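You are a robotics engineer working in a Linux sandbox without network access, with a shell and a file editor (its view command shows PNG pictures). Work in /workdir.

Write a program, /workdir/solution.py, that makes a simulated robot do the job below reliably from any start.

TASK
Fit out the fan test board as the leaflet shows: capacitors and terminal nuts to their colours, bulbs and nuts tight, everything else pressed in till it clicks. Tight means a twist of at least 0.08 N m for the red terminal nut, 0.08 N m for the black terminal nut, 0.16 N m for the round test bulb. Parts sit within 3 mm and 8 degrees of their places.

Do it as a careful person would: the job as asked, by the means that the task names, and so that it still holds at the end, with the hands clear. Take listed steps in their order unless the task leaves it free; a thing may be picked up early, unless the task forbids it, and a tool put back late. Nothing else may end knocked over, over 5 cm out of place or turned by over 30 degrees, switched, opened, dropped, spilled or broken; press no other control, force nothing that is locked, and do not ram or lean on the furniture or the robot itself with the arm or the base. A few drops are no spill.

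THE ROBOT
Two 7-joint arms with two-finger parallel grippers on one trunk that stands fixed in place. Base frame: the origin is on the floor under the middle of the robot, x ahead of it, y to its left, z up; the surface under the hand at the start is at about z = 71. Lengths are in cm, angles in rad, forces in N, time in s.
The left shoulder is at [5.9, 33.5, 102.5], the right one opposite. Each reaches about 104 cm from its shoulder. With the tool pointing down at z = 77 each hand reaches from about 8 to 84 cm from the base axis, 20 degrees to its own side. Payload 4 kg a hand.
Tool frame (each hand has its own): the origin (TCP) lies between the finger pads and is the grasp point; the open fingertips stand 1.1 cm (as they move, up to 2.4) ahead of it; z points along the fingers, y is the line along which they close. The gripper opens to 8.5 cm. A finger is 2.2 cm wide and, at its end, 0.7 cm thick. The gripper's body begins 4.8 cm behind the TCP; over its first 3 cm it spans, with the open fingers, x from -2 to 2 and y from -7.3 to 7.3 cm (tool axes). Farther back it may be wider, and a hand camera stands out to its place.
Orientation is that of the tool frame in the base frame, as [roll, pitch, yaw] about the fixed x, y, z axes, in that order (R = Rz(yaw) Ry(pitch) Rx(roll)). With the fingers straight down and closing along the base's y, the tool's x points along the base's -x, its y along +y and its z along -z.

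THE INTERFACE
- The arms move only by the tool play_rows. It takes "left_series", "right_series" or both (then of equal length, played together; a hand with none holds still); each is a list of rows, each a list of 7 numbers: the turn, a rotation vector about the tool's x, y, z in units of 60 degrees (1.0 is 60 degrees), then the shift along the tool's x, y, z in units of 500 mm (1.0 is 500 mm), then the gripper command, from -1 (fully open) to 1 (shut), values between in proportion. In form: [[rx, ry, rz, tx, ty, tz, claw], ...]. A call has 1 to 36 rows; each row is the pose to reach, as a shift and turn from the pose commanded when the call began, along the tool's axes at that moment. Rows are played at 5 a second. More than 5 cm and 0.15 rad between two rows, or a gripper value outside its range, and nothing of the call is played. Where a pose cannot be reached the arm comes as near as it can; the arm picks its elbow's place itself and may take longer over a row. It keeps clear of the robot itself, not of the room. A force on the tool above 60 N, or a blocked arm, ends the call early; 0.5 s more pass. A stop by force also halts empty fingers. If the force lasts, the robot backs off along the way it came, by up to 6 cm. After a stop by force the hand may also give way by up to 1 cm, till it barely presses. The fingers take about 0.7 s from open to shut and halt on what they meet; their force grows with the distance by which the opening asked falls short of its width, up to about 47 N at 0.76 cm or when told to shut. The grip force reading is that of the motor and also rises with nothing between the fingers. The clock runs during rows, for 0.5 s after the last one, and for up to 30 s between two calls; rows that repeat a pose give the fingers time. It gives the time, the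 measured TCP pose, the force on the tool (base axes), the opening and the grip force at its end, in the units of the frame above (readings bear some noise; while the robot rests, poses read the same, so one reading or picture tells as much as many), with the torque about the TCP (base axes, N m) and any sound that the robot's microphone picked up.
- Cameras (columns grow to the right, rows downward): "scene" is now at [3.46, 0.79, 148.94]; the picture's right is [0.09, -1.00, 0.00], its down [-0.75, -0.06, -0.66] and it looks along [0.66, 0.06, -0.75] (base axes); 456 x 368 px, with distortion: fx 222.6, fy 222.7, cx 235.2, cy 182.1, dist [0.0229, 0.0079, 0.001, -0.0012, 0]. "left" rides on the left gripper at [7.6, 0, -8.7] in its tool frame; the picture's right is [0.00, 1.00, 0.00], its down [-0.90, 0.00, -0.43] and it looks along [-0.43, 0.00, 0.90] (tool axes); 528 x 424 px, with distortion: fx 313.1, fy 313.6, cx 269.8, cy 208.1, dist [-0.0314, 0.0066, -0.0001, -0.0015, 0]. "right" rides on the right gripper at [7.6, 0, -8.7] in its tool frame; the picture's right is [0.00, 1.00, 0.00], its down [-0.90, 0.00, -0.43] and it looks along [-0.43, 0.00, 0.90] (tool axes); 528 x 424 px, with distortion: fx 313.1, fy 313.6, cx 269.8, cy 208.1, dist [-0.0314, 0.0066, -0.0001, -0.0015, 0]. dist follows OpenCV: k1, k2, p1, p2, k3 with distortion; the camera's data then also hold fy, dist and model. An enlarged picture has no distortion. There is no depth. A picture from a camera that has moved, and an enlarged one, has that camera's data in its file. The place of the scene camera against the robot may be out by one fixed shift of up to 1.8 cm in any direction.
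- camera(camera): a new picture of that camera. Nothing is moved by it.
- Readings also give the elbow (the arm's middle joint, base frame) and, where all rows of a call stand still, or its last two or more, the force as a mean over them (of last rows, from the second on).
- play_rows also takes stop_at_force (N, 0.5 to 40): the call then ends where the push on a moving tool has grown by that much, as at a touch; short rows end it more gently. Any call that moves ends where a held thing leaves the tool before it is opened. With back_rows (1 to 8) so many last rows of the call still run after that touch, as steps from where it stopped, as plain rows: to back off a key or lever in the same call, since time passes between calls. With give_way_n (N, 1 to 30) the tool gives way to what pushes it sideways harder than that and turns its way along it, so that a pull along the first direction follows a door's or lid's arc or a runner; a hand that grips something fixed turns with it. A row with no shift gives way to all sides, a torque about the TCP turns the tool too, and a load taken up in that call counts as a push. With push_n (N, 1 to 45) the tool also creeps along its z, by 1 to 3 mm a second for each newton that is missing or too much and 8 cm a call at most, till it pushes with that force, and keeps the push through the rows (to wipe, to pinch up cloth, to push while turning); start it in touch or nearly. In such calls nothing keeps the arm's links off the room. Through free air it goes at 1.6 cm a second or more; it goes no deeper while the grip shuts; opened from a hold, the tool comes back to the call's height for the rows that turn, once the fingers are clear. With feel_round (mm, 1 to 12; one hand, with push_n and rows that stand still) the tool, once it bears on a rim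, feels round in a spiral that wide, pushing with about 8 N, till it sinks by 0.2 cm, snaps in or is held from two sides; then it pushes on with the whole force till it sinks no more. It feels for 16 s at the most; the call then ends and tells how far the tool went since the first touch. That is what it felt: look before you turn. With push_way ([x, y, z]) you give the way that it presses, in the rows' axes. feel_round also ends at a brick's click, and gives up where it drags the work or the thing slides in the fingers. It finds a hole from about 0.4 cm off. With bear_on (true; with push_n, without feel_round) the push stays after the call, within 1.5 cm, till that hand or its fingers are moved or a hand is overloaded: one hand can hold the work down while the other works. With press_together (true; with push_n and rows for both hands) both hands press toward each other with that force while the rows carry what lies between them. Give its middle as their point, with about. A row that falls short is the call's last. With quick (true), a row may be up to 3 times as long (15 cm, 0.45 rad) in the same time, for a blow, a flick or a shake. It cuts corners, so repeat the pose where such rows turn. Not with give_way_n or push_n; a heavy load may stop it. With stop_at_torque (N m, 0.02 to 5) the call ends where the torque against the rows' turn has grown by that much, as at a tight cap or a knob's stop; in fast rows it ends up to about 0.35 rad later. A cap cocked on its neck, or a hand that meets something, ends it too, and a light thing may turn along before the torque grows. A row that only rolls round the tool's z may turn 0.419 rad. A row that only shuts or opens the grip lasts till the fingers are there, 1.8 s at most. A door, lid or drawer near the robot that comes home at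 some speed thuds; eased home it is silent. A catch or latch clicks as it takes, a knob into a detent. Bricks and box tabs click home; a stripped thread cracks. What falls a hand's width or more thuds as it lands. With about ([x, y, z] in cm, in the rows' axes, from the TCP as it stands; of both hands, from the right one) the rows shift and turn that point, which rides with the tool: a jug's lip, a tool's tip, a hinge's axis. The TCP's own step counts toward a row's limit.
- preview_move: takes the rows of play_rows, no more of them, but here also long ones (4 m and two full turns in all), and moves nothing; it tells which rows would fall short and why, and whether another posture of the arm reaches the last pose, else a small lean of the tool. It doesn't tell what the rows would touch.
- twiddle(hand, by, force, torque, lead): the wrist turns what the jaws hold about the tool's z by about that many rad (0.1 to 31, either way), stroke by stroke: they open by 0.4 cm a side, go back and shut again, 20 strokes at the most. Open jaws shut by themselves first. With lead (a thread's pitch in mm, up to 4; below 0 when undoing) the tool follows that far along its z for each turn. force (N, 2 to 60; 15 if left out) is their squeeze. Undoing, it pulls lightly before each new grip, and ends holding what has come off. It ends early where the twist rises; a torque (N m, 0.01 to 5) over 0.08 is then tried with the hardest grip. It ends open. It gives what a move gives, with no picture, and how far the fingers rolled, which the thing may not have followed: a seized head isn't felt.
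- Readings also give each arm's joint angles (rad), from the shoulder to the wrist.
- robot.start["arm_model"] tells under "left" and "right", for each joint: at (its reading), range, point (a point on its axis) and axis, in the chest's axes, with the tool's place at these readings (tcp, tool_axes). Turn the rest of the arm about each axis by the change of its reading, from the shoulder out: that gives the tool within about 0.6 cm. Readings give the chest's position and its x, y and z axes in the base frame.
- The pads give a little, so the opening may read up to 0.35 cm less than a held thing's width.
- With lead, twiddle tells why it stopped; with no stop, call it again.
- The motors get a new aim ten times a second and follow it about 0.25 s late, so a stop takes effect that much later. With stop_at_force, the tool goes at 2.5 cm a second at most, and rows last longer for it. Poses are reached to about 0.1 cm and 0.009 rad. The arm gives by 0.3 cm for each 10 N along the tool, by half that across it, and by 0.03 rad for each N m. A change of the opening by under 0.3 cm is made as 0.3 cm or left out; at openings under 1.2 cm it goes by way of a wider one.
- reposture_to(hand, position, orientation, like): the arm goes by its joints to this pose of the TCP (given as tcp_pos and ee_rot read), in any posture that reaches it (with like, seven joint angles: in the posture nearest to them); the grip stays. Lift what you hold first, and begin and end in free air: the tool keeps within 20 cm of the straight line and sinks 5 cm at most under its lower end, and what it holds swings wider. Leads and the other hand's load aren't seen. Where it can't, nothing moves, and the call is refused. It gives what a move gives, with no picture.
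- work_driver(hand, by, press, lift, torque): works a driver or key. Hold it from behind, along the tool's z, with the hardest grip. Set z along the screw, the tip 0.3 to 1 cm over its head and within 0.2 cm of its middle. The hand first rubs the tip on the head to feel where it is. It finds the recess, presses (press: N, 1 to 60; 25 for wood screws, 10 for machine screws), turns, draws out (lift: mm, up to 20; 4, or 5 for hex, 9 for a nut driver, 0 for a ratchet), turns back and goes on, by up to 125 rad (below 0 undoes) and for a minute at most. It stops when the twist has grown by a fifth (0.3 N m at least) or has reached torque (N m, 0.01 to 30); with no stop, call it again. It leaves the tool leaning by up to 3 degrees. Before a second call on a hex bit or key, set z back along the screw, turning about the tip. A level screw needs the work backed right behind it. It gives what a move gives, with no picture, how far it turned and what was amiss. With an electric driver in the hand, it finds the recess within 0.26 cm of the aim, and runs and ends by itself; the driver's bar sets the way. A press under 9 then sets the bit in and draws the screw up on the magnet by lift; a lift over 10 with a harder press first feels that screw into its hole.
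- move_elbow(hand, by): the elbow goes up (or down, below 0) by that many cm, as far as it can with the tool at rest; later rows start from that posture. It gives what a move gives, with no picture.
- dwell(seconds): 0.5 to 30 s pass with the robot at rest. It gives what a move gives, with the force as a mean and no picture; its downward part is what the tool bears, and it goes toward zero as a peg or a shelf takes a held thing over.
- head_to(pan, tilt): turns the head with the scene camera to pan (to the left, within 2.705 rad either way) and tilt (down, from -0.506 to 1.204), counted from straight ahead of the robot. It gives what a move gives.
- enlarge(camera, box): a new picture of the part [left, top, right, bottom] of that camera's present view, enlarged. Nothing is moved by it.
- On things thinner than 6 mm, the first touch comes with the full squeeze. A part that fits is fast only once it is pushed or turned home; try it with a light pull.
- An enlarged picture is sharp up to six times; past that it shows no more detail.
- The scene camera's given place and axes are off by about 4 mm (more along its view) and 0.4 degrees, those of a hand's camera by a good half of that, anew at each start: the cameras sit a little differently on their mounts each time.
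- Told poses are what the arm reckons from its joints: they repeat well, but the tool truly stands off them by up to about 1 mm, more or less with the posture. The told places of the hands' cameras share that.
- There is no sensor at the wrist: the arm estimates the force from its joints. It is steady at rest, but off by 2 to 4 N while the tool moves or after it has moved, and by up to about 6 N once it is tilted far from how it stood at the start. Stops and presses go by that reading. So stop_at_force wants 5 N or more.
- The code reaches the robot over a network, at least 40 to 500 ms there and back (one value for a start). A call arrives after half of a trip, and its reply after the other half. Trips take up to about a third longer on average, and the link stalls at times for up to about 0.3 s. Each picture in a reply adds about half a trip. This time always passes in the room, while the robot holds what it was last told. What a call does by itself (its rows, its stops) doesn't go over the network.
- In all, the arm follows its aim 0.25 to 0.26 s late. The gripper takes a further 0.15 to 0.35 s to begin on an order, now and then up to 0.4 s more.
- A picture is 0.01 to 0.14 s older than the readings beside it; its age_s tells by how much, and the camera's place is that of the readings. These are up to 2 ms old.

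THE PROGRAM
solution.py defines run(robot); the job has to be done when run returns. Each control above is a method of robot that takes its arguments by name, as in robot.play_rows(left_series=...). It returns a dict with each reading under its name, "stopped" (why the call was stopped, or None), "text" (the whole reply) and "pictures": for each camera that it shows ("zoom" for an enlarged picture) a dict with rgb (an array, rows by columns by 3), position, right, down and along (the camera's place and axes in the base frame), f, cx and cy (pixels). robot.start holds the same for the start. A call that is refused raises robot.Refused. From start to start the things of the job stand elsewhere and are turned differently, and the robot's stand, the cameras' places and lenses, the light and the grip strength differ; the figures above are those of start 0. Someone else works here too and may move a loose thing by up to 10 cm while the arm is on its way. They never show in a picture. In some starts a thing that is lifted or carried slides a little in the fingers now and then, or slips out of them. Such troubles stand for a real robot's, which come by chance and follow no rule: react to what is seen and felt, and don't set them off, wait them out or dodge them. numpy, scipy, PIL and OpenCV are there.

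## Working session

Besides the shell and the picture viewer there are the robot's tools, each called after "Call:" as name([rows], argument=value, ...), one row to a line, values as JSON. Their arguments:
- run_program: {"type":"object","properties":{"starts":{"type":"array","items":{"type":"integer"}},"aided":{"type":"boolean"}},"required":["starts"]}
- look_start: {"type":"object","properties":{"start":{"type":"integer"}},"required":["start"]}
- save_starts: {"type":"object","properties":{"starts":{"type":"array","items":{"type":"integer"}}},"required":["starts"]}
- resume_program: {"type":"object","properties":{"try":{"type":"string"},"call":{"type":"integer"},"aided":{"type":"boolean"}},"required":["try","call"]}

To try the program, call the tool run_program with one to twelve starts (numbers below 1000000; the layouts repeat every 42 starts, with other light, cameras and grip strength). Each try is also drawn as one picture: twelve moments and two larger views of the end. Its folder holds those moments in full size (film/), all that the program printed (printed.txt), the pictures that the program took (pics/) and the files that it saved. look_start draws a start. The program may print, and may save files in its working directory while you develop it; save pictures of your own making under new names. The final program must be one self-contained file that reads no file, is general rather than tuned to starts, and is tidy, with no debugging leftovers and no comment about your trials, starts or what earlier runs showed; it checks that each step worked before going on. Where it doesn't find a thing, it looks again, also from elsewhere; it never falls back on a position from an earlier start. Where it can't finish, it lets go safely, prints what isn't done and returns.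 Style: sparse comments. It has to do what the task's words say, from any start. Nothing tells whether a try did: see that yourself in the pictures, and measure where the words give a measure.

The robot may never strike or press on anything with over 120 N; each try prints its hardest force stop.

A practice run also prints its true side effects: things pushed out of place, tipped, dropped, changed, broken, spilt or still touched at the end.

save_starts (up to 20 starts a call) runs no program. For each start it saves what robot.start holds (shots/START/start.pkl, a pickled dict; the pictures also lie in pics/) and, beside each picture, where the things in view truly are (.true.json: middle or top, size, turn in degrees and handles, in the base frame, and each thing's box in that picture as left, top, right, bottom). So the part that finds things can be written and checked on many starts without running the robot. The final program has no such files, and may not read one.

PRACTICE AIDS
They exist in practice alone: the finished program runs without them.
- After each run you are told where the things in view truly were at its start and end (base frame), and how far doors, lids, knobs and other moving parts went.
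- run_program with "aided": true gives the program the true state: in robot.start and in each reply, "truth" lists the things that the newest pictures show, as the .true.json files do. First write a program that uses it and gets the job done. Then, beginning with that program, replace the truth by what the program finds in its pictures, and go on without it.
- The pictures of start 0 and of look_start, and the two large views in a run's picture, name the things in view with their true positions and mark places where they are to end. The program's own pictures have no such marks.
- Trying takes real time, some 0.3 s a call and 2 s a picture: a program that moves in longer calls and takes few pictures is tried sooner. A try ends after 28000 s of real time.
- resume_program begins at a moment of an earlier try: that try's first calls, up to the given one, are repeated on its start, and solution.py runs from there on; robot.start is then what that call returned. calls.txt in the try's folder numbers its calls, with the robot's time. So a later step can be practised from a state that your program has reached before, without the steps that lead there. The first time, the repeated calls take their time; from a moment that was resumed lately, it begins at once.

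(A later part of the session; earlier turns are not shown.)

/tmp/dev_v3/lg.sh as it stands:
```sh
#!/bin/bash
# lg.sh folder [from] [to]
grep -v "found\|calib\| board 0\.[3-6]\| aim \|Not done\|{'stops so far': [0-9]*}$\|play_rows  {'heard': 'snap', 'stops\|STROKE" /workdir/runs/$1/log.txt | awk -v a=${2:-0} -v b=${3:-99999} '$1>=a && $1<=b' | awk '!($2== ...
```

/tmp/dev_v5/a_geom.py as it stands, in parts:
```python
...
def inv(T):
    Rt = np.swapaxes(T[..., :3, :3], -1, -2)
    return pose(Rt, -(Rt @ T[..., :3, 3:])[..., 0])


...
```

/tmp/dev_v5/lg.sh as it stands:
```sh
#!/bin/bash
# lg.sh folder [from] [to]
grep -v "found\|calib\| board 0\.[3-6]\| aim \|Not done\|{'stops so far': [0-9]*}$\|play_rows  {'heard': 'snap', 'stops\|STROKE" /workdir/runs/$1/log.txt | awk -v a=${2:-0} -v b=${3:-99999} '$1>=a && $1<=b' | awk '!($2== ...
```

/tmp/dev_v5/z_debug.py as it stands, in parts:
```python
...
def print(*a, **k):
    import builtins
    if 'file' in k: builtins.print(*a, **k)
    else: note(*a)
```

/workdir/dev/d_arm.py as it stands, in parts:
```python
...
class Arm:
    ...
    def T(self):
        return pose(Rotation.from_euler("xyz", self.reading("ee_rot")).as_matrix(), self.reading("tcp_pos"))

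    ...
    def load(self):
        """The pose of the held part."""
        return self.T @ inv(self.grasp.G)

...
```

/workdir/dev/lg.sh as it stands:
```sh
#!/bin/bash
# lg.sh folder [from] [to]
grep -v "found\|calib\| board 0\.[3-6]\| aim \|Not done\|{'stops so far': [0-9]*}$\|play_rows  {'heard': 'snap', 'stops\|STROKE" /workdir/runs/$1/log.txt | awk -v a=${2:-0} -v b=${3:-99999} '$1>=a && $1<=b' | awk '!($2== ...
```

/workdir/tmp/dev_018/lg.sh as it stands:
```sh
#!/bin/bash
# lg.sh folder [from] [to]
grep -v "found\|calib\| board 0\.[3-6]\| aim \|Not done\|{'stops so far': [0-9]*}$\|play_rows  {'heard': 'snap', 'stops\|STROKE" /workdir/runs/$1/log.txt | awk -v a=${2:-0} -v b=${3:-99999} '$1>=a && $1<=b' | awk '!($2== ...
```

```bash
cd /workdir; python3 - <<'E'
import json,glob
for s in [*range(32),68,110]:
    d=json.load(open(f'shots/{s}/pics/000_scene.true.json'))
    things=d if isinstance(d,list) else d.get('things',d)
    if s==26: print(json.dumps(things)[:1500]); print([t.get('name') for t in things])
    for t in things:
        if 'board' in t.get('name','') or 'leaflet' in t.get('name','') or 'mat' in t.get('name',''): print(s,{k:v for k,v in t.items() if k!='box'})
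E
python3 - <<'E'
from PIL import Image
ims=[Image.open(f'/workdir/shots/{s}/pics/000_scene.png').convert('RGB') for s in (26,68,110,27)]
W=Image.new('RGB',(1400,1000))
for k,im in enumerate(ims):
    W.paste(im.crop((110,20,370,206)).resize((700,500),Image.LANCZOS),(700*(k%2),500*(k//2)))
W.save('/workdir/tmp/a.png')
E
```

```text
0 {'name': 'fan test board', 'centre': [60.5, -1.0, 74.7], 'size': [32.0, 22.0, 7.5], 'yaw': -90.0, 'tilt': 0, 'foot_top_z': [71.0, 78.5]}
1 {'name': 'fan test board', 'centre': [70.5, 4.0, 74.7], 'size': [32.0, 22.0, 7.5], 'yaw': -90.0, 'tilt': 0, 'foot_top_z': [71.0, 78.5]}
2 {'name': 'fan test board', 'centre': [55.5, 9.0, 74.7], 'size': [32.0, 22.0, 7.5], 'yaw': -90.0, 'tilt': 0, 'foot_top_z': [71.0, 78.5]}
3 {'name': 'fan test board', 'centre': [70.5, -1.0, 74.7], 'size': [32.0, 22.0, 7.5], 'yaw': -90.0, 'tilt': 0, 'foot_top_z': [71.0, 78.5]}
4 {'name': 'fan test board', 'centre': [70.5, -1.0, 74.7], 'size': [32.0, 22.0, 7.5], 'yaw': -90.0, 'tilt': 0, 'foot_top_z': [71.0, 78.5]}
5 {'name': 'fan test board', 'centre': [65.5, 9.0, 74.7], 'size': [32.0, 22.0, 7.5], 'yaw': -90.0, 'tilt': 0, 'foot_top_z': [71.0, 78.5]}
6 {'name': 'fan test board', 'centre': [65.5, -6.0, 74.7], 'size': [32.0, 22.0, 7.5], 'yaw': -90.0, 'tilt': 0, 'foot_top_z': [71.0, 78.5]}
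7 {'name': 'fan test board', 'centre': [55.5, -11.0, 74.7], 'size': [32.0, 22.0, 7.5], 'yaw': -90.0, 'tilt': 0, 'foot_top_z': [71.0, 78.5]}
8 {'name': 'fan test board', 'centre': [55.5, -6.0, 74.7], 'size': [32.0, 22.0, 7.5], 'yaw': -90.0, 'tilt': 0, 'foot_top_z': [71.0, 78.5]}
9 {'name': 'fan test board', 'centre': [65.5, -1.0, 74.7], 'size': [32.0, 22.0, 7.5], 'yaw': -90.0, 'tilt': 0, 'foot_top_z': [71.0, 78.5]}
10 {'name': 'fan test board', 'centre': [70.5, -11.0, 74.7], 'size': [32.0, 22.0, 7.5], 'yaw': -90.0, 'tilt': 0, 'foot_top_z': [71.0, 78.5]}
11 {'name': 'fan test board', 'centre': [55.5, -1.0, 74.7], 'size': [32.0, 22.0, 7.5], 'yaw': -90.0, 'tilt': 0, 'foot_top_z': [71.0, 78.5]}
12 {'name': 'fan test board', 'centre': [70.5, 9.0, 74.7], 'size': [32.0, 22.0, 7.5], 'yaw': -90.0, 'tilt': 0, 'foot_top_z': [71.0, 78.5]}
13 {'name': 'fan test board', 'centre': [70.5, -1.0, 74.7], 'size': [32.0, 22.0, 7.5], 'yaw': -90.0, 'tilt': 0, 'foot_top_z': [71.0, 78.5]}
14 {'name': 'fan test board', 'centre': [60.5, -1.0, 74.7], 'size': [32.0, 22.0, 7.5], 'yaw': -90.0, 'tilt': 0, 'foot_top_z': [71.0, 78.5]}
15 {'name': 'fan test board', 'centre': [70.5, -6.0, 74.7], 'size': [32.0, 22.0, 7.5], 'yaw': -90.0, 'tilt': 0, 'foot_top_z': [71.0, 78.5]}
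16 {'name': 'fan test board', 'centre': [65.5, -1.0, 74.7], 'size': [32.0, 22.0, 7.5], 'yaw': -90.0, 'tilt': 0, 'foot_top_z': [71.0, 78.5]}
17 {'name': 'fan test board', 'centre': [70.5, -6.0, 74.7], 'size': [32.0, 22.0, 7.5], 'yaw': -90.0, 'tilt': 0, 'foot_top_z': [71.0, 78.5]}
18 {'name': 'fan test board', 'centre': [70.5, 9.0, 74.7], 'size': [32.0, 22.0, 7.5], 'yaw': -90.0, 'tilt': 0, 'foot_top_z': [71.0, 78.5]}
19 {'name': 'fan test board', 'centre': [60.5, 4.0, 74.7], 'size': [32.0, 22.0, 7.5], 'yaw': -90.0, 'tilt': 0, 'foot_top_z': [71.0, 78.5]}
20 {'name': 'fan test board', 'centre': [70.5, -6.0, 74.7], 'size': [32.0, 22.0, 7.5], 'yaw': -90.0, 'tilt': 0, 'foot_top_z': [71.0, 78.5]}
21 {'name': 'fan test board', 'centre': [65.5, 4.0, 74.7], 'size': [32.0, 22.0, 7.5], 'yaw': -90.0, 'tilt': 0, 'foot_top_z': [71.0, 78.5]}
22 {'name': 'fan test board', 'centre': [60.5, -6.0, 74.7], 'size': [32.0, 22.0, 7.5], 'yaw': -90.0, 'tilt': 0, 'foot_top_z': [71.0, 78.5]}
23 {'name': 'fan test board', 'centre': [65.5, 9.0, 74.7], 'size': [32.0, 22.0, 7.5], 'yaw': -90.0, 'tilt': 0, 'foot_top_z': [71.0, 78.5]}
24 {'name': 'fan test board', 'centre': [55.5, -6.0, 74.7], 'size': [32.0, 22.0, 7.5], 'yaw': -90.0, 'tilt': 0, 'foot_top_z': [71.0, 78.5]}
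25 {'name': 'fan test board', 'centre': [65.5, -6.0, 74.7], 'size': [32.0, 22.0, 7.5], 'yaw': -90.0, 'tilt': 0, 'foot_top_z': [71.0, 78.5]}
[{"name": "fan test board", "centre": [57.6, 8.5, 74.7], "size": [32.0, 22.0, 7.5], "yaw": 171.0, "tilt": 0, "foot_top_z": [71.0, 78.5], "box": [194, 125, 263, 197]}, {"name": "white rocker module", "centre": [43.8, -23.6, 72.9], "size": [2.2, 4.0, 3.1], "yaw": -99.0, "tilt": 90, "foot_top_z": [71.8, 74.0], "box": [301, 187, 311, 199]}, {"name": "white rocker module", "centre": [59.6, -18.0, 72.9], "size": [2.2, 4.0, 3.1], "yaw": -55.0, "tilt": 90, "foot_top_z": [71.8, 74.0], "box": [285, 155, 296, 166]}, {"name": "white rocker module", "centre": [57.3, -28.4, 72.9], "size": [2.2, 4.0, 3.1], "yaw": -19.0, "tilt": 90, "foot_top_z": [71.8, 74.0], "box": [309, 162, 321, 173]}, {"name": "white rocker module", "centre": [51.4, -33.5, 72.9], "size": [2.2, 4.0, 3.1], "yaw": -122.0, "tilt": 90, "foot_top_z": [71.8, 74.0], "box": [322, 173, 335, 185]}, {"name": "cream regulator module", "centre": [42.8, -10.0, 73.7], "size": [4.4, 4.0, 3.8], "yaw": -103.0, "tilt": 0, "foot_top_z": [71.8, 75.6], "box": [265, 184, 279, 198]}, {"name": "black regulator knob", "centre": [50.2, -17.8, 72.7], "size": [2.6, 2.6, 1.8], "yaw": 164.0, "tilt": 0, "foot_top_z": [71.8, 73.6], "box": [288, 175, 294, 182]}, {"name": "red neon lens", "centre": [58.6, -11.3, 72.6], "size": [1.7, 1.7, 2.6], "yaw": 17.0, "tilt": 90, "foot_top_z": [71.6, 73.6], "box": [273, 159, 279, 163]}, {"name": "white test capacitor", "centre": [62.5, -28.6, 73.0], "size": [2.4, 2.4, 4.6], "yaw": 145.0, "tilt": 90, "foot_top_z": [71
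['fan test board', 'white rocker module', 'white rocker module', 'white rocker module', 'white rocker module', 'cream regulator module', 'black regulator knob', 'red neon lens', 'white test capacitor', 'yellow test capacitor', 'blue test capacitor', 'green test capacitor', 'porcelain fuse carrier', 'porcelain fuse carrier', 'porcelain fuse carrier', 'black shorting link']
26 {'name': 'fan test board', 'centre': [57.6, 8.5, 74.7], 'size': [32.0, 22.0, 7.5], 'yaw': 171.0, 'tilt': 0, 'foot_top_z': [71.0, 78.5]}
27 {'name': 'fan test board', 'centre': [55.5, 4.0, 74.7], 'size': [32.0, 22.0, 7.5], 'yaw': -90.0, 'tilt': 0, 'foot_top_z': [71.0, 78.5]}
28 {'name': 'fan test board', 'centre': [55.5, -11.0, 74.7], 'size': [32.0, 22.0, 7.5], 'yaw': -90.0, 'tilt': 0, 'foot_top_z': [71.0, 78.5]}
29 {'name': 'fan test board', 'centre': [60.5, -11.0, 74.7], 'size': [32.0, 22.0, 7.5], 'yaw': -90.0, 'tilt': 0, 'foot_top_z': [71.0, 78.5]}
30 {'name': 'fan test board', 'centre': [60.5, 9.0, 74.7], 'size': [32.0, 22.0, 7.5], 'yaw': -90.0, 'tilt': 0, 'foot_top_z': [71.0, 78.5]}
31 {'name': 'fan test board', 'centre': [65.5, 9.0, 74.7], 'size': [32.0, 22.0, 7.5], 'yaw': -90.0, 'tilt': 0, 'foot_top_z': [71.0, 78.5]}
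68 {'name': 'fan test board', 'centre': [57.5, 8.5, 74.7], 'size': [32.0, 22.0, 7.5], 'yaw': 171.0, 'tilt': 0, 'foot_top_z': [71.0, 78.5]}
110 {'name': 'fan test board', 'centre': [57.5, 8.5, 74.7], 'size': [32.0, 22.0, 7.5], 'yaw': 171.0, 'tilt': 0, 'foot_top_z': [71.0, 78.5]}
```

View /workdir/tmp/a.png

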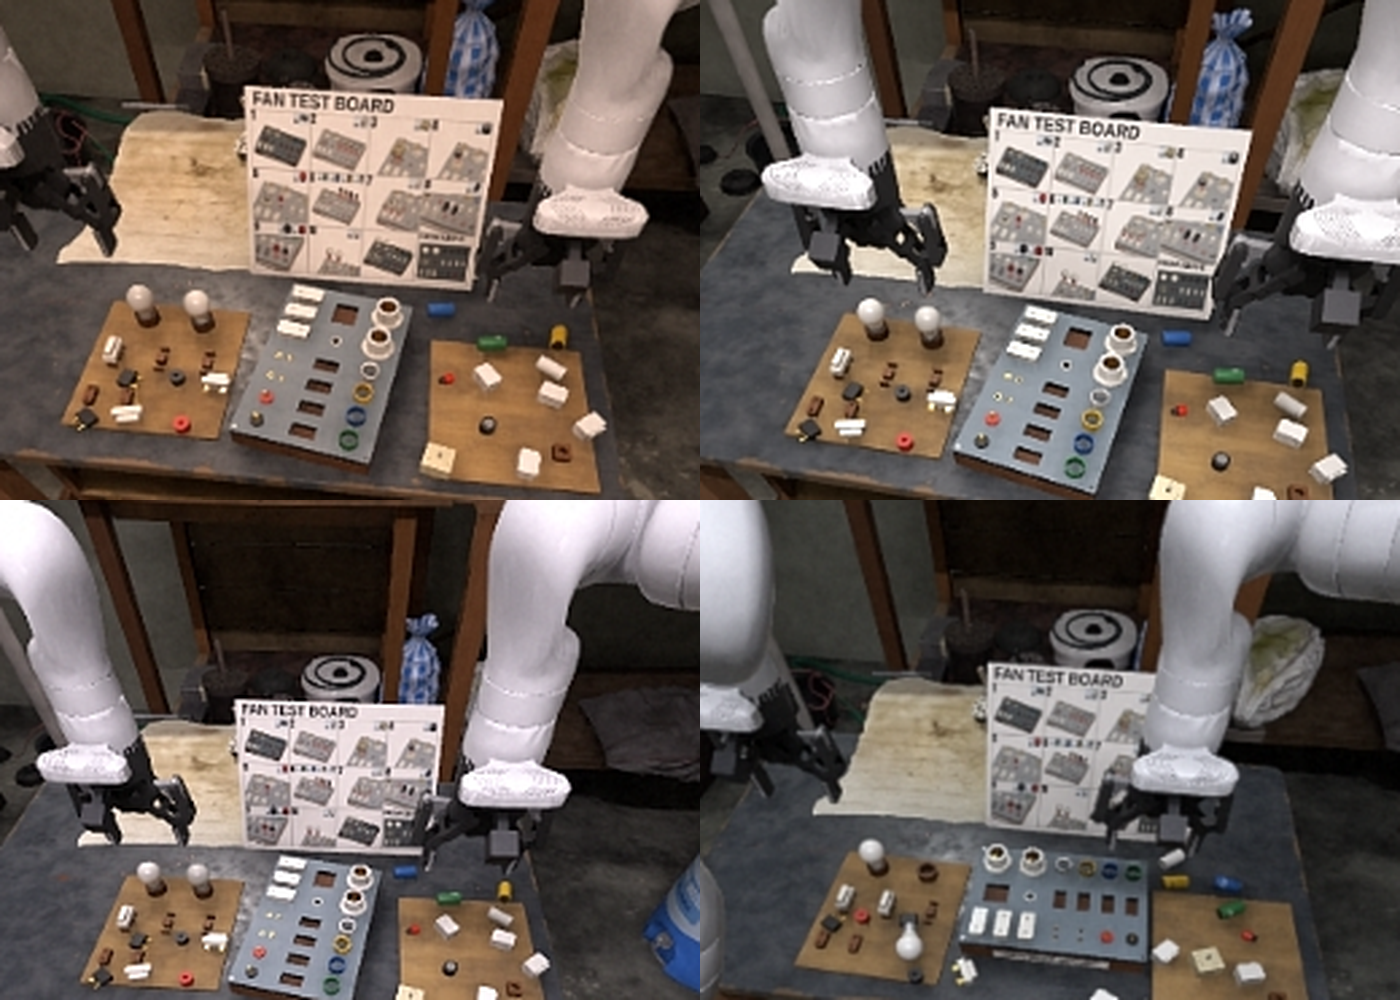

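```bash
cd /workdir; python3 - <<'E'
import pickle,glob,numpy as np
from scipy.spatial.transform import Rotation
np.set_printoptions(suppress=True,precision=1,linewidth=200)
for f in sorted(glob.glob('runs/02[123]_start*/dbg/state00.pkl')):
    d=pickle.load(open(f,'rb'))
    o=np.linalg.inv(d['origin'])
    print(f[5:17],d['origin'][:2,3],*[(s,(o@T)[:2,3],round(np.degrees(np.arctan2(T[1,0],T[0,0])),1)) for s,T in d['mats'].items()])
E
W=190 dev/lg.sh 023_start28 760 900; grep -n "board" runs/023_start26/log.txt | head -8; grep -h " board 0" runs/02[123]*/log.txt | awk '$1<30' | awk '{print $3}' | tr '\n' ' '
```

```text
021_start1/d [70.5  4. ] ('right', array([ -6.4, -30.5]), np.float64(-0.0)) ('left', array([-5.4, 32.6]), np.float64(-0.6))
021_start11/ [55.5 -1. ] ('right', array([ -6.3, -30.5]), np.float64(-0.2)) ('left', array([-5.4, 31.4]), np.float64(2.2))
021_start15/ [70.5 -6. ] ('right', array([ -6.3, -30.5]), np.float64(-0.1)) ('left', array([-4. , 31.2]), np.float64(3.6))
021_start3/d [70.5 -0.9] ('right', array([ -6.4, -30.6]), np.float64(-0.0)) ('left', array([-6.3, 30.5]), np.float64(0.1))
021_start4/d [70.5 -1. ] ('right', array([ -6.3, -30.4]), np.float64(-0.0)) ('left', array([-6.3, 30.5]), np.float64(-0.0))
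021_start5/d [65.5  9. ] ('right', array([ -6.3, -30.5]), np.float64(-0.0)) ('left', array([-6.3, 30.5]), np.float64(0.0))
021_start6/d [65.6 -5.9] ('right', array([ -6.4, -30.6]), np.float64(-0.1)) ('left', array([-4.6, 31.5]), np.float64(-3.2))
021_start7/d [ 55.5 -11.1] ('right', array([ -5.8, -30.6]), np.float64(0.1)) ('left', array([-6.2, 31.4]), np.float64(3.8))
021_start9/d [65.5 -1. ] ('right', array([ -6.3, -30.5]), np.float64(-0.1)) ('left', array([-6.3, 30.5]), np.float64(-0.1))
022_start42/ [60.5 -1. ] ('right', array([ -6.3, -30.4]), np.float64(0.0)) ('left', array([-6.3, 30.5]), np.float64(-0.1))
022_start44/ [55.6  9. ] ('right', array([ -6.4, -30.4]), np.float64(0.0)) ('left', array([-6.8, 30.7]), np.float64(1.1))
022_start45/ [70.4 -1. ] ('right', array([ -6.2, -30.6]), np.float64(-0.1)) ('left', array([-6.3, 30.5]), np.float64(0.0))
022_start50/ [55.4 -5.9] ('right', array([ -6.2, -30.5]), np.float64(-0.0)) ('left', array([-4.8, 31. ]), np.float64(-2.1))
022_start52/ [ 70.5 -11.1] ('right', array([ -6.3, -30.4]), np.float64(0.0)) ('left', array([-6.1, 30.4]), np.float64(0.3))
022_start54/ [70.5  9. ] ('right', array([ -6.3, -30.4]), np.float64(-0.0)) ('left', array([-6.3, 30.5]), np.float64(-0.0))
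022_start55/ [70.5 -1. ] ('right', array([ -6.3, -30.5]), np.float64(-0.0)) ('left', array([-6.3, 30.5]), np.float64(-0.1))
022_start56/ [60.5 -1. ] ('right', array([ -6.2, -30.5]), np.float64(-0.0)) ('left', array([-6.3, 30.5]), np.float64(-0.0))
022_start57/ [70.6 -6. ] ('right', array([ -6.4, -30.5]), np.float64(-0.1)) ('left', array([-4. , 31.2]), np.float64(3.6))
022_start58/ [65.5 -0.9] ('right', array([ -6.3, -30.5]), np.float64(-0.0)) ('left', array([-5.6, 34.8]), np.float64(-3.6))
022_start59/ [70.5 -6.1] ('right', array([ -6.2, -30.4]), np.float64(-0.0)) ('left', array([-6. , 30.8]), np.float64(-0.6))
022_start60/ [70.5  9. ] ('right', array([ -6.4, -30.5]), np.float64(-0.0)) ('left', array([-5.5, 31.2]), np.float64(0.0))
023_start20/ [70.5 -6. ] ('right', array([ -6.3, -30.4]), np.float64(0.1)) ('left', array([-7. , 31.3]), np.float64(1.6))
023_start21/ [65.5  4. ] ('right', array([ -6.3, -30.5]), np.float64(-0.0)) ('left', array([-6. , 30.8]), np.float64(2.0))
023_start22/ [60.6 -6.1] ('right', array([ -6.3, -30.5]), np.float64(-0.0)) ('left', array([-4.2, 31. ]), np.float64(-1.2))
023_start23/ [65.5  9. ] ('right', array([ -6.4, -30.6]), np.float64(-0.1)) ('left', array([-6.3, 30.5]), np.float64(0.0))
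023_start24/ [55.5 -6. ] ('right', array([ -6.2, -30.4]), np.float64(0.1)) ('left', array([-4.2, 32. ]), np.float64(3.4))
023_start25/ [65.5 -6.1] ('right', array([ -6.3, -30.4]), np.float64(-0.1)) ('left', array([-6.3, 30.5]), np.float64(-0.0))
023_start27/ [55.6  4. ] ('right', array([ -6.3, -30.5]), np.float64(-0.1)) ('left', array([-4. , 31.2]), np.float64(-1.4))
023_start28/ [ 55.5 -11.1] ('right', array([ -6.2, -30.3]), np.float64(0.0)) ('left', array([-6.3, 30.5]), np.float64(-0.2))
023_start29/ [ 60.4 -11. ] ('right', array([ -6. , -30.6]), np.float64(-0.0)) ('left', array([-5.2, 32.5]), np.float64(1.9))
023_start30/ [60.6  9.1] ('right', array([ -6.6, -30.6]), np.float64(-0.1)) ('left', array([-3.4, 31. ]), np.float64(0.7))
023_start31/ [65.5  9. ] ('right', array([ -6.3, -30.5]), np.float64(0.0)) ('left', array([-5.1, 31.3]), np.float64(3.4))
 765.0 TOUCH blue capacitor -0.77 of 1.3 [-0.03 -0.01]
 767.2 PUSHED blue capacitor [-0.01 -0.03 0.05] 0.27 True [-1.6 2.5 24.3]
 772.1 ===== 10 green capacitor at (7.2, -13.3) on the board cpu 64 real 905
 772.1 > pick right 4.1 w 2.4 ([ 66.8, -35.4, 73.9]), 'tilt', 16) 0.5
 781.9 sees 0.63 [0.09 0.01]
 789.3 > hand over left 3.5 w 2.4 0.5
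 793.3 ! right play_rows stopped in row 16 (right hand): the held thing left the tool; the commanded pose is now the measured one 
 793.3 SETBACK the green capacitor slipped
 794.2 ! right play_rows {'heard': 'thud'}
 808.5 board moved [-0.09 0.17 0.01] [-0. -0. 0.2]
 808.5 inspect [ 39.93 -34.09 71. ] missing ['green capacitor']
 824.6 board moved [0.08 0.02 0.01] [-0. -0. 0.2]
 824.6 inspect [ 44.49 -30.07 71. ] missing ['green capacitor']
 838.9 inspect [ 44.44 -49.07 71. ] missing ['green capacitor']
 851.1 inspect [ 62.49 -30.12 71. ] missing ['green capacitor']
 863.3 inspect [ 44.54 -11.07 71. ] missing ['green capacitor']
 874.8 inspect [ 62.44 -49.12 71. ] missing ['green capacitor']
 886.4 inspect [ 62.54 -11.12 71. ] missing ['green capacitor']
1:    0.0 board 0.06 [55.15  8.11 75.5 ]
2:    5.0 board 0.07 [67.04  8.14 75.5 ]
3:    9.0 board 0.06 [66.68  7.99 75.5 ]
4:   13.4 board 0.07 [64.8   5.83 75.5 ]
5:   17.8 board 0.05 [56.41  8.03 75.5 ]
6:   22.6 the board is not to be found
8:   22.6 Not done: rocker at (0.0, -0.4) on the board
9:   22.6 Not done: rocker at (0.0, -4.7) on the board
0.28 0.35 0.32 0.3 0.28 0.32 0.31 0.34 0.31 0.28 0.24 0.27 0.29 0.3 0.26 0.32 0.34 0.27 0.34 0.29 0.28 0.26 0.24 0.3 0.26 0.28 0.29 0.06 0.07 0.06 0.07 0.05 0.27 0.3 0.27 0.25 0.26 
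```

```bash
cd /workdir; cat dev/lib.py dev/lg.sh; cat tmp/sh.py
```

```text
import sys; sys.path.insert(0,'/workdir/dev')
import os
for _f in os.environ.get('PARTS','a_geom b_models c_vision d_arm e_bench f_plan').split():
    exec(compile(open(f'/workdir/dev/{_f}.py').read(),_f,'exec'))
from mont import mont
from ds import load
import time,pickle
def draw(v,items,sc=1,crop=None,others=(),cols=None):
    im=np.clip(v.rgb[...,::-1],0,255).astype('u1'); o=np.zeros(2)
    if crop is not None:
        c,r=crop; u=v.project(np.array(c)); px=int(r*v.f/np.linalg.norm(c-v.eye)); o=np.round(u-px); im=cv2.warpAffine(im,np.float32([[1,0,-o[0]],[0,1,-o[1]]]),(2*px,2*px)); sc=sc/(2*px)
    im=cv2.resize(im,None,fx=sc,fy=sc,interpolation=cv2.INTER_CUBIC).copy()
    for k,(sh,T) in enumerate(items):
        seen=open_edges(sh,T,v,in_line(sh,T,v,others),1); P,M,role,_=sh.contour(apply(inv(T),v.eye)); role=np.minimum(role,seen); seen=role>0
        for q,r in zip(v.project(apply(T,P[seen]))-o,role[seen]):
            cv2.circle(im,(int((q[0]+.5)*sc*16-8),int((q[1]+.5)*sc*16-8)),14,cols[k] if cols else [0,(255,255,0),(0,255,255),(0,255,0)][r],-1,cv2.LINE_AA,4)
    return im
def eul(T): return Rotation.from_matrix(T[:3,:3]).as_euler('xyz',degrees=True).round(1)
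np.set_printoptions(suppress=True,precision=2,linewidth=170)
def calibrated(k,zoom=False):
    D=load(k); B=shift(*D['B'][:2],75.5); BS=board_shape(); out={}
    for side in('right','left'):
        vs=[View(w['pics'][0]) for w in D['views'] if w['side']==side]; T0=vs[0].T
        T=fit(BS,B,vs,(.5,.4,.3,.2,.15,.1),belief((1,1,.05),(.002,.002,.1)),mount=belief(.2,.004),every=2)
        E=inv(T0)@vs[0].T
        cols=[]
        for v in vs:
            P=apply(T,BS.skin[BS.skin[:,6]==COLOURS.index('plate'),:3]); uv=v.project(P); cols.append(v.sample(uv[v.shows(uv)&(uv[:,1]<250)]) if (v.shows(uv)&(uv[:,1]<250)).any() else np.zeros((0,3)))
        c=np.median(np.log(np.vstack(cols)+1)-np.log(np.vstack(cols)+1).mean(1,keepdims=True),0); bal=np.exp(np.array([-0.045,0,0.043])-c)
        out[side]=[]
        for w in D['views']:
            if w['side']==side:
                for p in (w['pics'][1:] if zoom else w['pics'][:1]):
                    out[side].append(View(p,told_pose(p)@E,bal,[(hand_shape(8.5),w['T'])] if 'hand_shape' in globals() else []))
        out[side+'B']=T
    return D,out
NAMES={'white rocker module':'rocker','cream regulator module':'regulator','black regulator knob':'knob','red neon lens':'lens','porcelain fuse carrier':'fuse','black shorting link':'link','red terminal nut':'red nut','black terminal nut':'black nut','round test bulb':'bulb',**{c+' test capacitor':c+' capacitor' for c in RING_COLOURS}}
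ALL=[n for n in KINDS for _ in range(dict(rocker=4,fuse=3,link=2,bulb=2).get(n,1))]
#!/bin/bash
# lg.sh folder [from] [to]
grep -v "found\|calib\| board 0\.[3-6]\| aim \|Not done\|{'stops so far': [0-9]*}$\|play_rows  {'heard': 'snap', 'stops\|STROKE" /workdir/runs/$1/log.txt | awk -v a=${2:-0} -v b=${3:-99999} '$1>=a && $1<=b' | awk '!($2=="in" && $4>0.2 && $NF!="SLID")' | sed 's/array(//g; s/  */ /g' | cut -c1-${W:-125}
import cv2,numpy as np,sys,glob
run,a,b=sys.argv[1],float(sys.argv[2]),float(sys.argv[3]); cols=int(sys.argv[4]) if len(sys.argv)>4 else 4
fs=[f for f in sorted(glob.glob(f'/workdir/runs/{run}/dbg/*.jpg')) if a<=float(f.split('/')[-1][:6])<=b and (len(sys.argv)<6 or any(t in f for t in sys.argv[5].split(',')))]
ims=[]
for f in fs:
    im=cv2.resize(cv2.imread(f),(400,321),interpolation=cv2.INTER_AREA); cv2.putText(im,f.split('/')[-1][:-4],(4,14),0,.5,(0,255,255),1); ims.append(im)
while len(ims)%cols: ims.append(ims[0]*0)
cv2.imwrite('/workdir/tmp/a.png',np.vstack([np.hstack(ims[k:k+cols]) for k in range(0,len(ims),cols)]))
```

```bash
cd /workdir; awk '$1>=782 && $1<=800' runs/023_start28/mycalls.txt | cut -c1-260; grep -h "slipped" runs/0[12]*/log.txt | awk '{print $4,$5}' | sort | uniq -c; for f in runs/02[0123]*/; do grep -H "left the tool" $f/mycalls.txt | cut -c1-150; done
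```

```text
  783.4 play_rows {'right_series': 3} p [66.81, -35.33, 76.67] F [1.4, 0.4, 0.8] M [-0.13, -0.08, 0.3] w 3.36 0.1 q [-0.436, 0.995, -0.716, 1.567, 1.072, 0.674, -0.867]  
  784.4 play_rows {'right_series': 2, 'stop_at_force': 8} p [66.93, -35.49, 75.65] F [0.3, 2.2, 0.4] M [-0.24, -0.06, 0.33] w 3.36 0.1 q [-0.429, 1.009, -0.698, 1.567, 1.086, 0.654, -0.878]  
  786.3 play_rows {'right_series': 6, 'stop_at_force': 8} p [66.78, -35.39, 73.9] F [1.4, 1.1, 1.7] M [-0.21, 0.31, 0.35] w 3.36 0.1 q [-0.403, 1.026, -0.658, 1.576, 1.117, 0.62, -0.92]  
  787.5 play_rows {'right_series': 1} p [66.78, -35.4, 73.94] F [1.4, 1.0, 1.9] M [-0.19, 0.3, 0.36] w 2.4 46.3 q [-0.403, 1.026, -0.658, 1.578, 1.117, 0.62, -0.92]  
  789.3 play_rows {'right_series': 4} p [66.75, -35.4, 76.18] F [2.1, 0.2, -1.8] M [-0.17, 0.14, 0.19] w 2.4 46.9 q [-0.426, 0.997, -0.702, 1.573, 1.087, 0.667, -0.888]  
  793.3 play_rows {'right_series': 22} p [39.63, -36.64, 76.29] F [-0.3, 0.6, -1.0] M [0.03, 0.02, 0.29] w 0.0 38.0 q [-1.101, 1.525, -1.199, 1.534, 0.543, 1.41, 0.634] stopped in row 16 (right hand): the held thing left the tool; the commanded pose is now the
  794.2 play_rows {'right_series': 1} p [39.63, -36.64, 76.29] F [0.0, 0.7, -0.8] M [0.0, 0.04, 0.33] w 0.0 37.4 q [-1.1, 1.524, -1.199, 1.534, 0.543, 1.41, 0.632]  {'heard': 'thud'}
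  798.9 play_rows {'right_series': 20} p [33.89, -38.63, 97.85] F [1.1, 0.9, 1.2] M [-0.36, 0.08, 0.24] w 8.52 0.0 q [-1.485, 0.995, -2.119, 2.185, 0.874, 1.349, 1.405]  
      3 black nut
      1 blue capacitor
      4 bulb slipped
      3 green capacitor
      1 knob slipped
      2 lens slipped
      1 link slipped
      1 red nut
      1 regulator slipped
      2 rocker slipped
      1 white capacitor
      1 yellow capacitor
runs/020_start10//mycalls.txt:  526.5 play_rows {'right_series': 26} p [58.47, -34.29, 76.72] F [-0.9, 1.6, 0.3] M [-0.23, -0.08, -0.07] w 0.0 37.1 q 
runs/020_start12//mycalls.txt:  860.0 play_rows {'right_series': 22} p [73.89, -6.56, 81.91] F [0.1, 1.0, -0.8] M [-0.14, -0.01, -0.08] w 0.0 30.6 q [
runs/021_start15//mycalls.txt: 2040.8 play_rows {'left_series': 14, 'push_n': 7, 'push_way': [0.46, -0.0, 0.89]} p [74.31, 2.77, 78.97] F [0.0, 2.6, 3
runs/021_start3//mycalls.txt: 1920.7 play_rows {'left_series': 17, 'push_n': 7, 'push_way': [0.46, -0.01, 0.89]} p [75.34, 6.56, 79.32] F [-1.0, -1.0,
runs/021_start6//mycalls.txt:  628.6 play_rows {'right_series': 29} p [63.56, -30.73, 79.72] F [-0.7, 3.0, -0.4] M [-0.23, 0.11, -0.16] w 0.0 33.1 q [
runs/021_start9//mycalls.txt:  827.3 play_rows {'left_series': 27} p [71.54, -9.77, 84.21] F [0.0, -1.7, 0.0] M [0.25, -0.07, -0.03] w 0.0 38.8 q [0.2
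runs/022_start42//mycalls.txt: 1180.7 play_rows {'left_series': 27} p [53.93, -3.18, 81.26] F [1.0, 0.3, -1.9] M [-0.15, 0.19, -0.08] w 0.0 35.0 q [0.
runs/022_start54//mycalls.txt:  295.5 play_rows {'right_series': 4} p [66.7, -14.51, 76.57] F [1.3, -2.1, -1.1] M [0.39, 0.24, 0.02] w 2.24 1.2 q [0.0
runs/022_start54//mycalls.txt: 1111.2 play_rows {'right_series': 28} p [59.89, -13.92, 76.34] F [1.0, -2.1, -0.3] M [0.22, -0.23, 0.5] w 0.0 29.7 q [-
runs/022_start55//mycalls.txt:  749.1 play_rows {'left_series': 9} p [68.09, -13.75, 84.22] F [-0.2, 0.5, 0.7] M [-0.23, -0.64, 0.24] w 0.0 31.4 q [0.
runs/022_start57//mycalls.txt: 1886.1 play_rows {'right_series': 20} p [60.16, 4.62, 84.13] F [1.3, -0.7, -0.1] M [0.1, 0.26, -0.04] w 0.0 29.0 q [0.5
runs/023_start22//mycalls.txt:  408.2 play_rows {'right_series': 15} p [60.32, 5.28, 81.59] F [0.0, 0.4, 0.6] M [-0.07, -0.2, 0.18] w 3.28 0.1 q [0.57
runs/023_start22//mycalls.txt:  490.9 play_rows {'right_series': 18} p [61.7, -20.03, 81.51] F [-0.6, -0.9, 0.7] M [0.14, -0.25, 0.09] w 0.0 31.9 q [0
runs/023_start28//mycalls.txt:  474.1 play_rows {'right_series': 20} p [48.19, -36.9, 77.48] F [0.3, 1.8, -1.8] M [-0.28, 0.13, 0.25] w 0.0 37.7 q [-0
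runs/023_start28//mycalls.txt:  793.3 play_rows {'right_series': 22} p [39.63, -36.64, 76.29] F [-0.3, 0.6, -1.0] M [0.03, 0.02, 0.29] w 0.0 38.0 q [-
```

View /workdir/runs/023_start28/film.png

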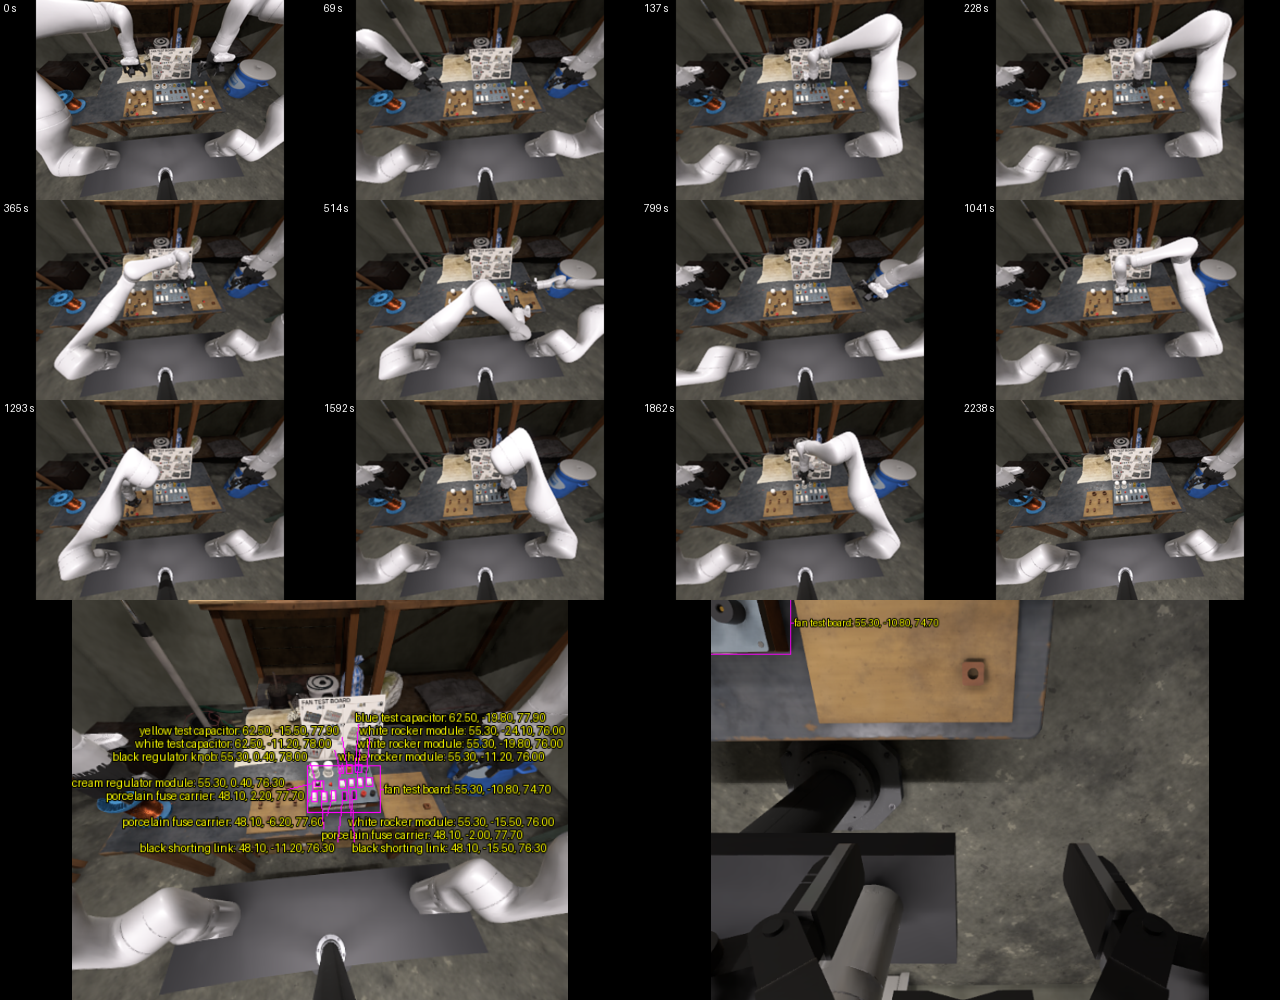

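```bash
cd /workdir; for f in runs/0[12]*/log.txt; do awk -v f=$f '/slipped/{t=$0; n=0; on=1} on&&/inspect/&&n==0{i=$0; n=1} on&&/> (pick|shift|nudge)/{print substr(f,6,12), t, "|", i, "|", $0; on=0}' $f; done | sed 's/array(//g; s/  */ /g; s/SETBACK the//; s/missing \[[^]]*\]//' | cut -c1-190; for f in runs/02[0123]*/; do grep -H "left the tool" $f/mycalls.txt | sed 's/.*runs.//; s/mycalls.txt//; s/F \[.*stopped in/ /' | cut -c1-110; done
```

```text
015_start0/l 561.1  rocker slipped out | | 561.1 > pick right 4.0 hand w 4.0 ([ 68.6, -46.3, 74.4]), 'tilt', 21) 0.5
018_start17/ 578.3  red nut slipped | 590.0 inspect [59.8 -9.92 71.01]  | 590.0 > shift right 0.4 w 2.44 ([ 58.3, -12.5, 78.7]), 'tilt', 4) 0.5
018_start9/l 612.7  black nut slipped | 623.4 inspect [57.34 -5.18 71.02]  | 623.4 > pick right 2.3 w 2.44 ([56.5, -8.8, 79.2]), 'tilt', 3) 0.5
018_start9/l 656.9  black nut slipped | 667.9 inspect [57.5 -6.54 71.02]  | 667.9 > shift right 2.0 w 2.44 ([56.2, -9.2, 79.1]), 'tilt', 6) 0.5
018_start9/l 742.7  black nut slipped | 758.5 inspect [44.9 -6.47 71.02]  | 758.5 > pick left 0.7 w 4.5 ([68.8, 34.5, 77.7]), 'tilt', 9) 0.5
020_start10/ 526.5  lens slipped | 539.2 inspect [ 56.79 -33.14 71.01]  | 652.7 > pick right 7.0 w 4.6 ([ 79.5, -38.9, 73.9]), 'tilt', 30) 0.5
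020_start11/ 2751.5  bulb slipped | 2765.5 inspect [64.07 13.26 71. ]  | 2765.5 > nudge right [70.46 -2.35 74.91] [0. 1.2 0. ]
020_start12/ 860.0  green capacitor slipped | 871.1 inspect [75.22 -6.8 71.01]  | 871.1 > nudge right [87.72 -4.94 74.08] [-1.11 -0.46 0. ]
021_start15/ 2040.8  bulb slipped | 2060.0 inspect [74.02 2.58 71. ]  | 2246.6 > shift left 0.7 w 4.5 ([64.2, 28.6, 74.8]), 'tilt', 15) 0.5
021_start3/l 1920.7  bulb slipped | 1938.3 inspect [75.37 6.38 71.02]  | 2132.8 > pick left 2.2 w 4.5 ([73.6, 24.9, 78.2]), 'tilt', 12) 0.5
021_start6/l 628.6  white capacitor slipped | 641.6 inspect [ 63.52 -28.73 71. ]  | 641.6 > pick right 3.7 w 2.4 ([ 67.1, -33.1, 74.5]), 'tilt', 17) 0.5
021_start9/l 827.3  blue capacitor slipped | 846.1 inspect [ 72.46 -10.03 70.99]  | 846.1 > pick right 4.9 w 2.4 ([ 78.3, -19. , 74.1]), 'tilt', 16) 0.5
022_start42/ 1180.7  link slipped | 1198.5 inspect [53.87 -3.27 71. ]  | 1198.5 > pick left 3.3 w 3.2 ([52.2, -4.2, 78.3]), 'tilt', 1) 0.5
022_start54/ 295.5  rocker slipped | 310.7 inspect [ 67. -15.3 71.01]  | 310.7 > pick right 4.4 w 4.0 ([ 69.8, -36.5, 74.5]), 'tilt', 15) 0.5
022_start54/ 1111.2  green capacitor slipped | 1125.5 inspect [ 60.71 -11.65 71. ]  | 1125.5 > pick right 4.4 w 2.4 ([ 66.6, -13.9, 74.5]), 'tilt', 2) 0.5
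022_start55/ 749.1  yellow capacitor slipped | 766.4 inspect [ 68.07 -14.79 70.99]  | 766.4 > pick right 4.4 w 2.4 ([ 62.6, -23.5, 74.3]), 'tilt', 2) 0.5
022_start57/ 1886.1  bulb slipped | 1901.5 inspect [58.83 6.61 71. ]  | 1901.5 > pick left 10.7 w 4.5 ([64.1, 13.5, 75.3]), 'tilt', 32) 0.5
023_start22/ 408.2  regulator slipped | 423.6 inspect [60.29 5.24 71.01]  | 423.6 > pick left 0.8 w 4.4 ([60.9, 2.7, 79.2]), 'tilt', 2) 0.5
023_start22/ 490.9  knob slipped | 501.6 inspect [ 61.68 -20.01 71. ]  | 501.6 > pick right 0.7 w 2.54 ([ 59.7, -24.9, 74.5]), 'tilt', 0) 0.5
023_start28/ 474.1  lens slipped | 490.8 inspect [ 47.4 -34.59 70.99]  | 490.8 > pick right 6.0 w 1.2 ([ 48.2, -35.3, 74.3]), 'tilt', 2) 0.5
023_start28/ 793.3  green capacitor slipped | 808.5 inspect [ 39.93 -34.09 71. ]  | 946.0 > pick left 1.0 w 2.0 ([49.9, 27.4, 75.7]), 'tilt', 0) 0.5
020_start10//:  526.5 play_rows {'right_series': 26} p [58.47, -34.29, 76.72]   row 17 (right hand): the held 
020_start12//:  860.0 play_rows {'right_series': 22} p [73.89, -6.56, 81.91]   row 9 (right hand): the held th
021_start15//: 2040.8 play_rows {'left_series': 14, 'push_n': 7, 'push_way': [0.46, -0.0, 0.89]} p [74.31, 2.7
021_start3//: 1920.7 play_rows {'left_series': 17, 'push_n': 7, 'push_way': [0.46, -0.01, 0.89]} p [75.34, 6.5
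021_start6//:  628.6 play_rows {'right_series': 29} p [63.56, -30.73, 79.72]   row 28 (right hand): the held t
021_start9//:  827.3 play_rows {'left_series': 27} p [71.54, -9.77, 84.21]   row 27 (left hand): the held thin
022_start42//: 1180.7 play_rows {'left_series': 27} p [53.93, -3.18, 81.26]   row 25 (left hand): the held thi
022_start54//:  295.5 play_rows {'right_series': 4} p [66.7, -14.51, 76.57]   row 4 (right hand): the held thi
022_start54//: 1111.2 play_rows {'right_series': 28} p [59.89, -13.92, 76.34]   row 20 (right hand): the held 
022_start55//:  749.1 play_rows {'left_series': 9} p [68.09, -13.75, 84.22]   row 5 (left hand): the held thin
022_start57//: 1886.1 play_rows {'right_series': 20} p [60.16, 4.62, 84.13]   row 6 (right hand): the held thi
023_start22//:  408.2 play_rows {'right_series': 15} p [60.32, 5.28, 81.59]   row 15 (right hand): the held th
023_start22//:  490.9 play_rows {'right_series': 18} p [61.7, -20.03, 81.51]   row 8 (right hand): the held th
023_start28//:  474.1 play_rows {'right_series': 20} p [48.19, -36.9, 77.48]   row 17 (right hand): the held t
023_start28//:  793.3 play_rows {'right_series': 22} p [39.63, -36.64, 76.29]   row 16 (right hand): the held 
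```

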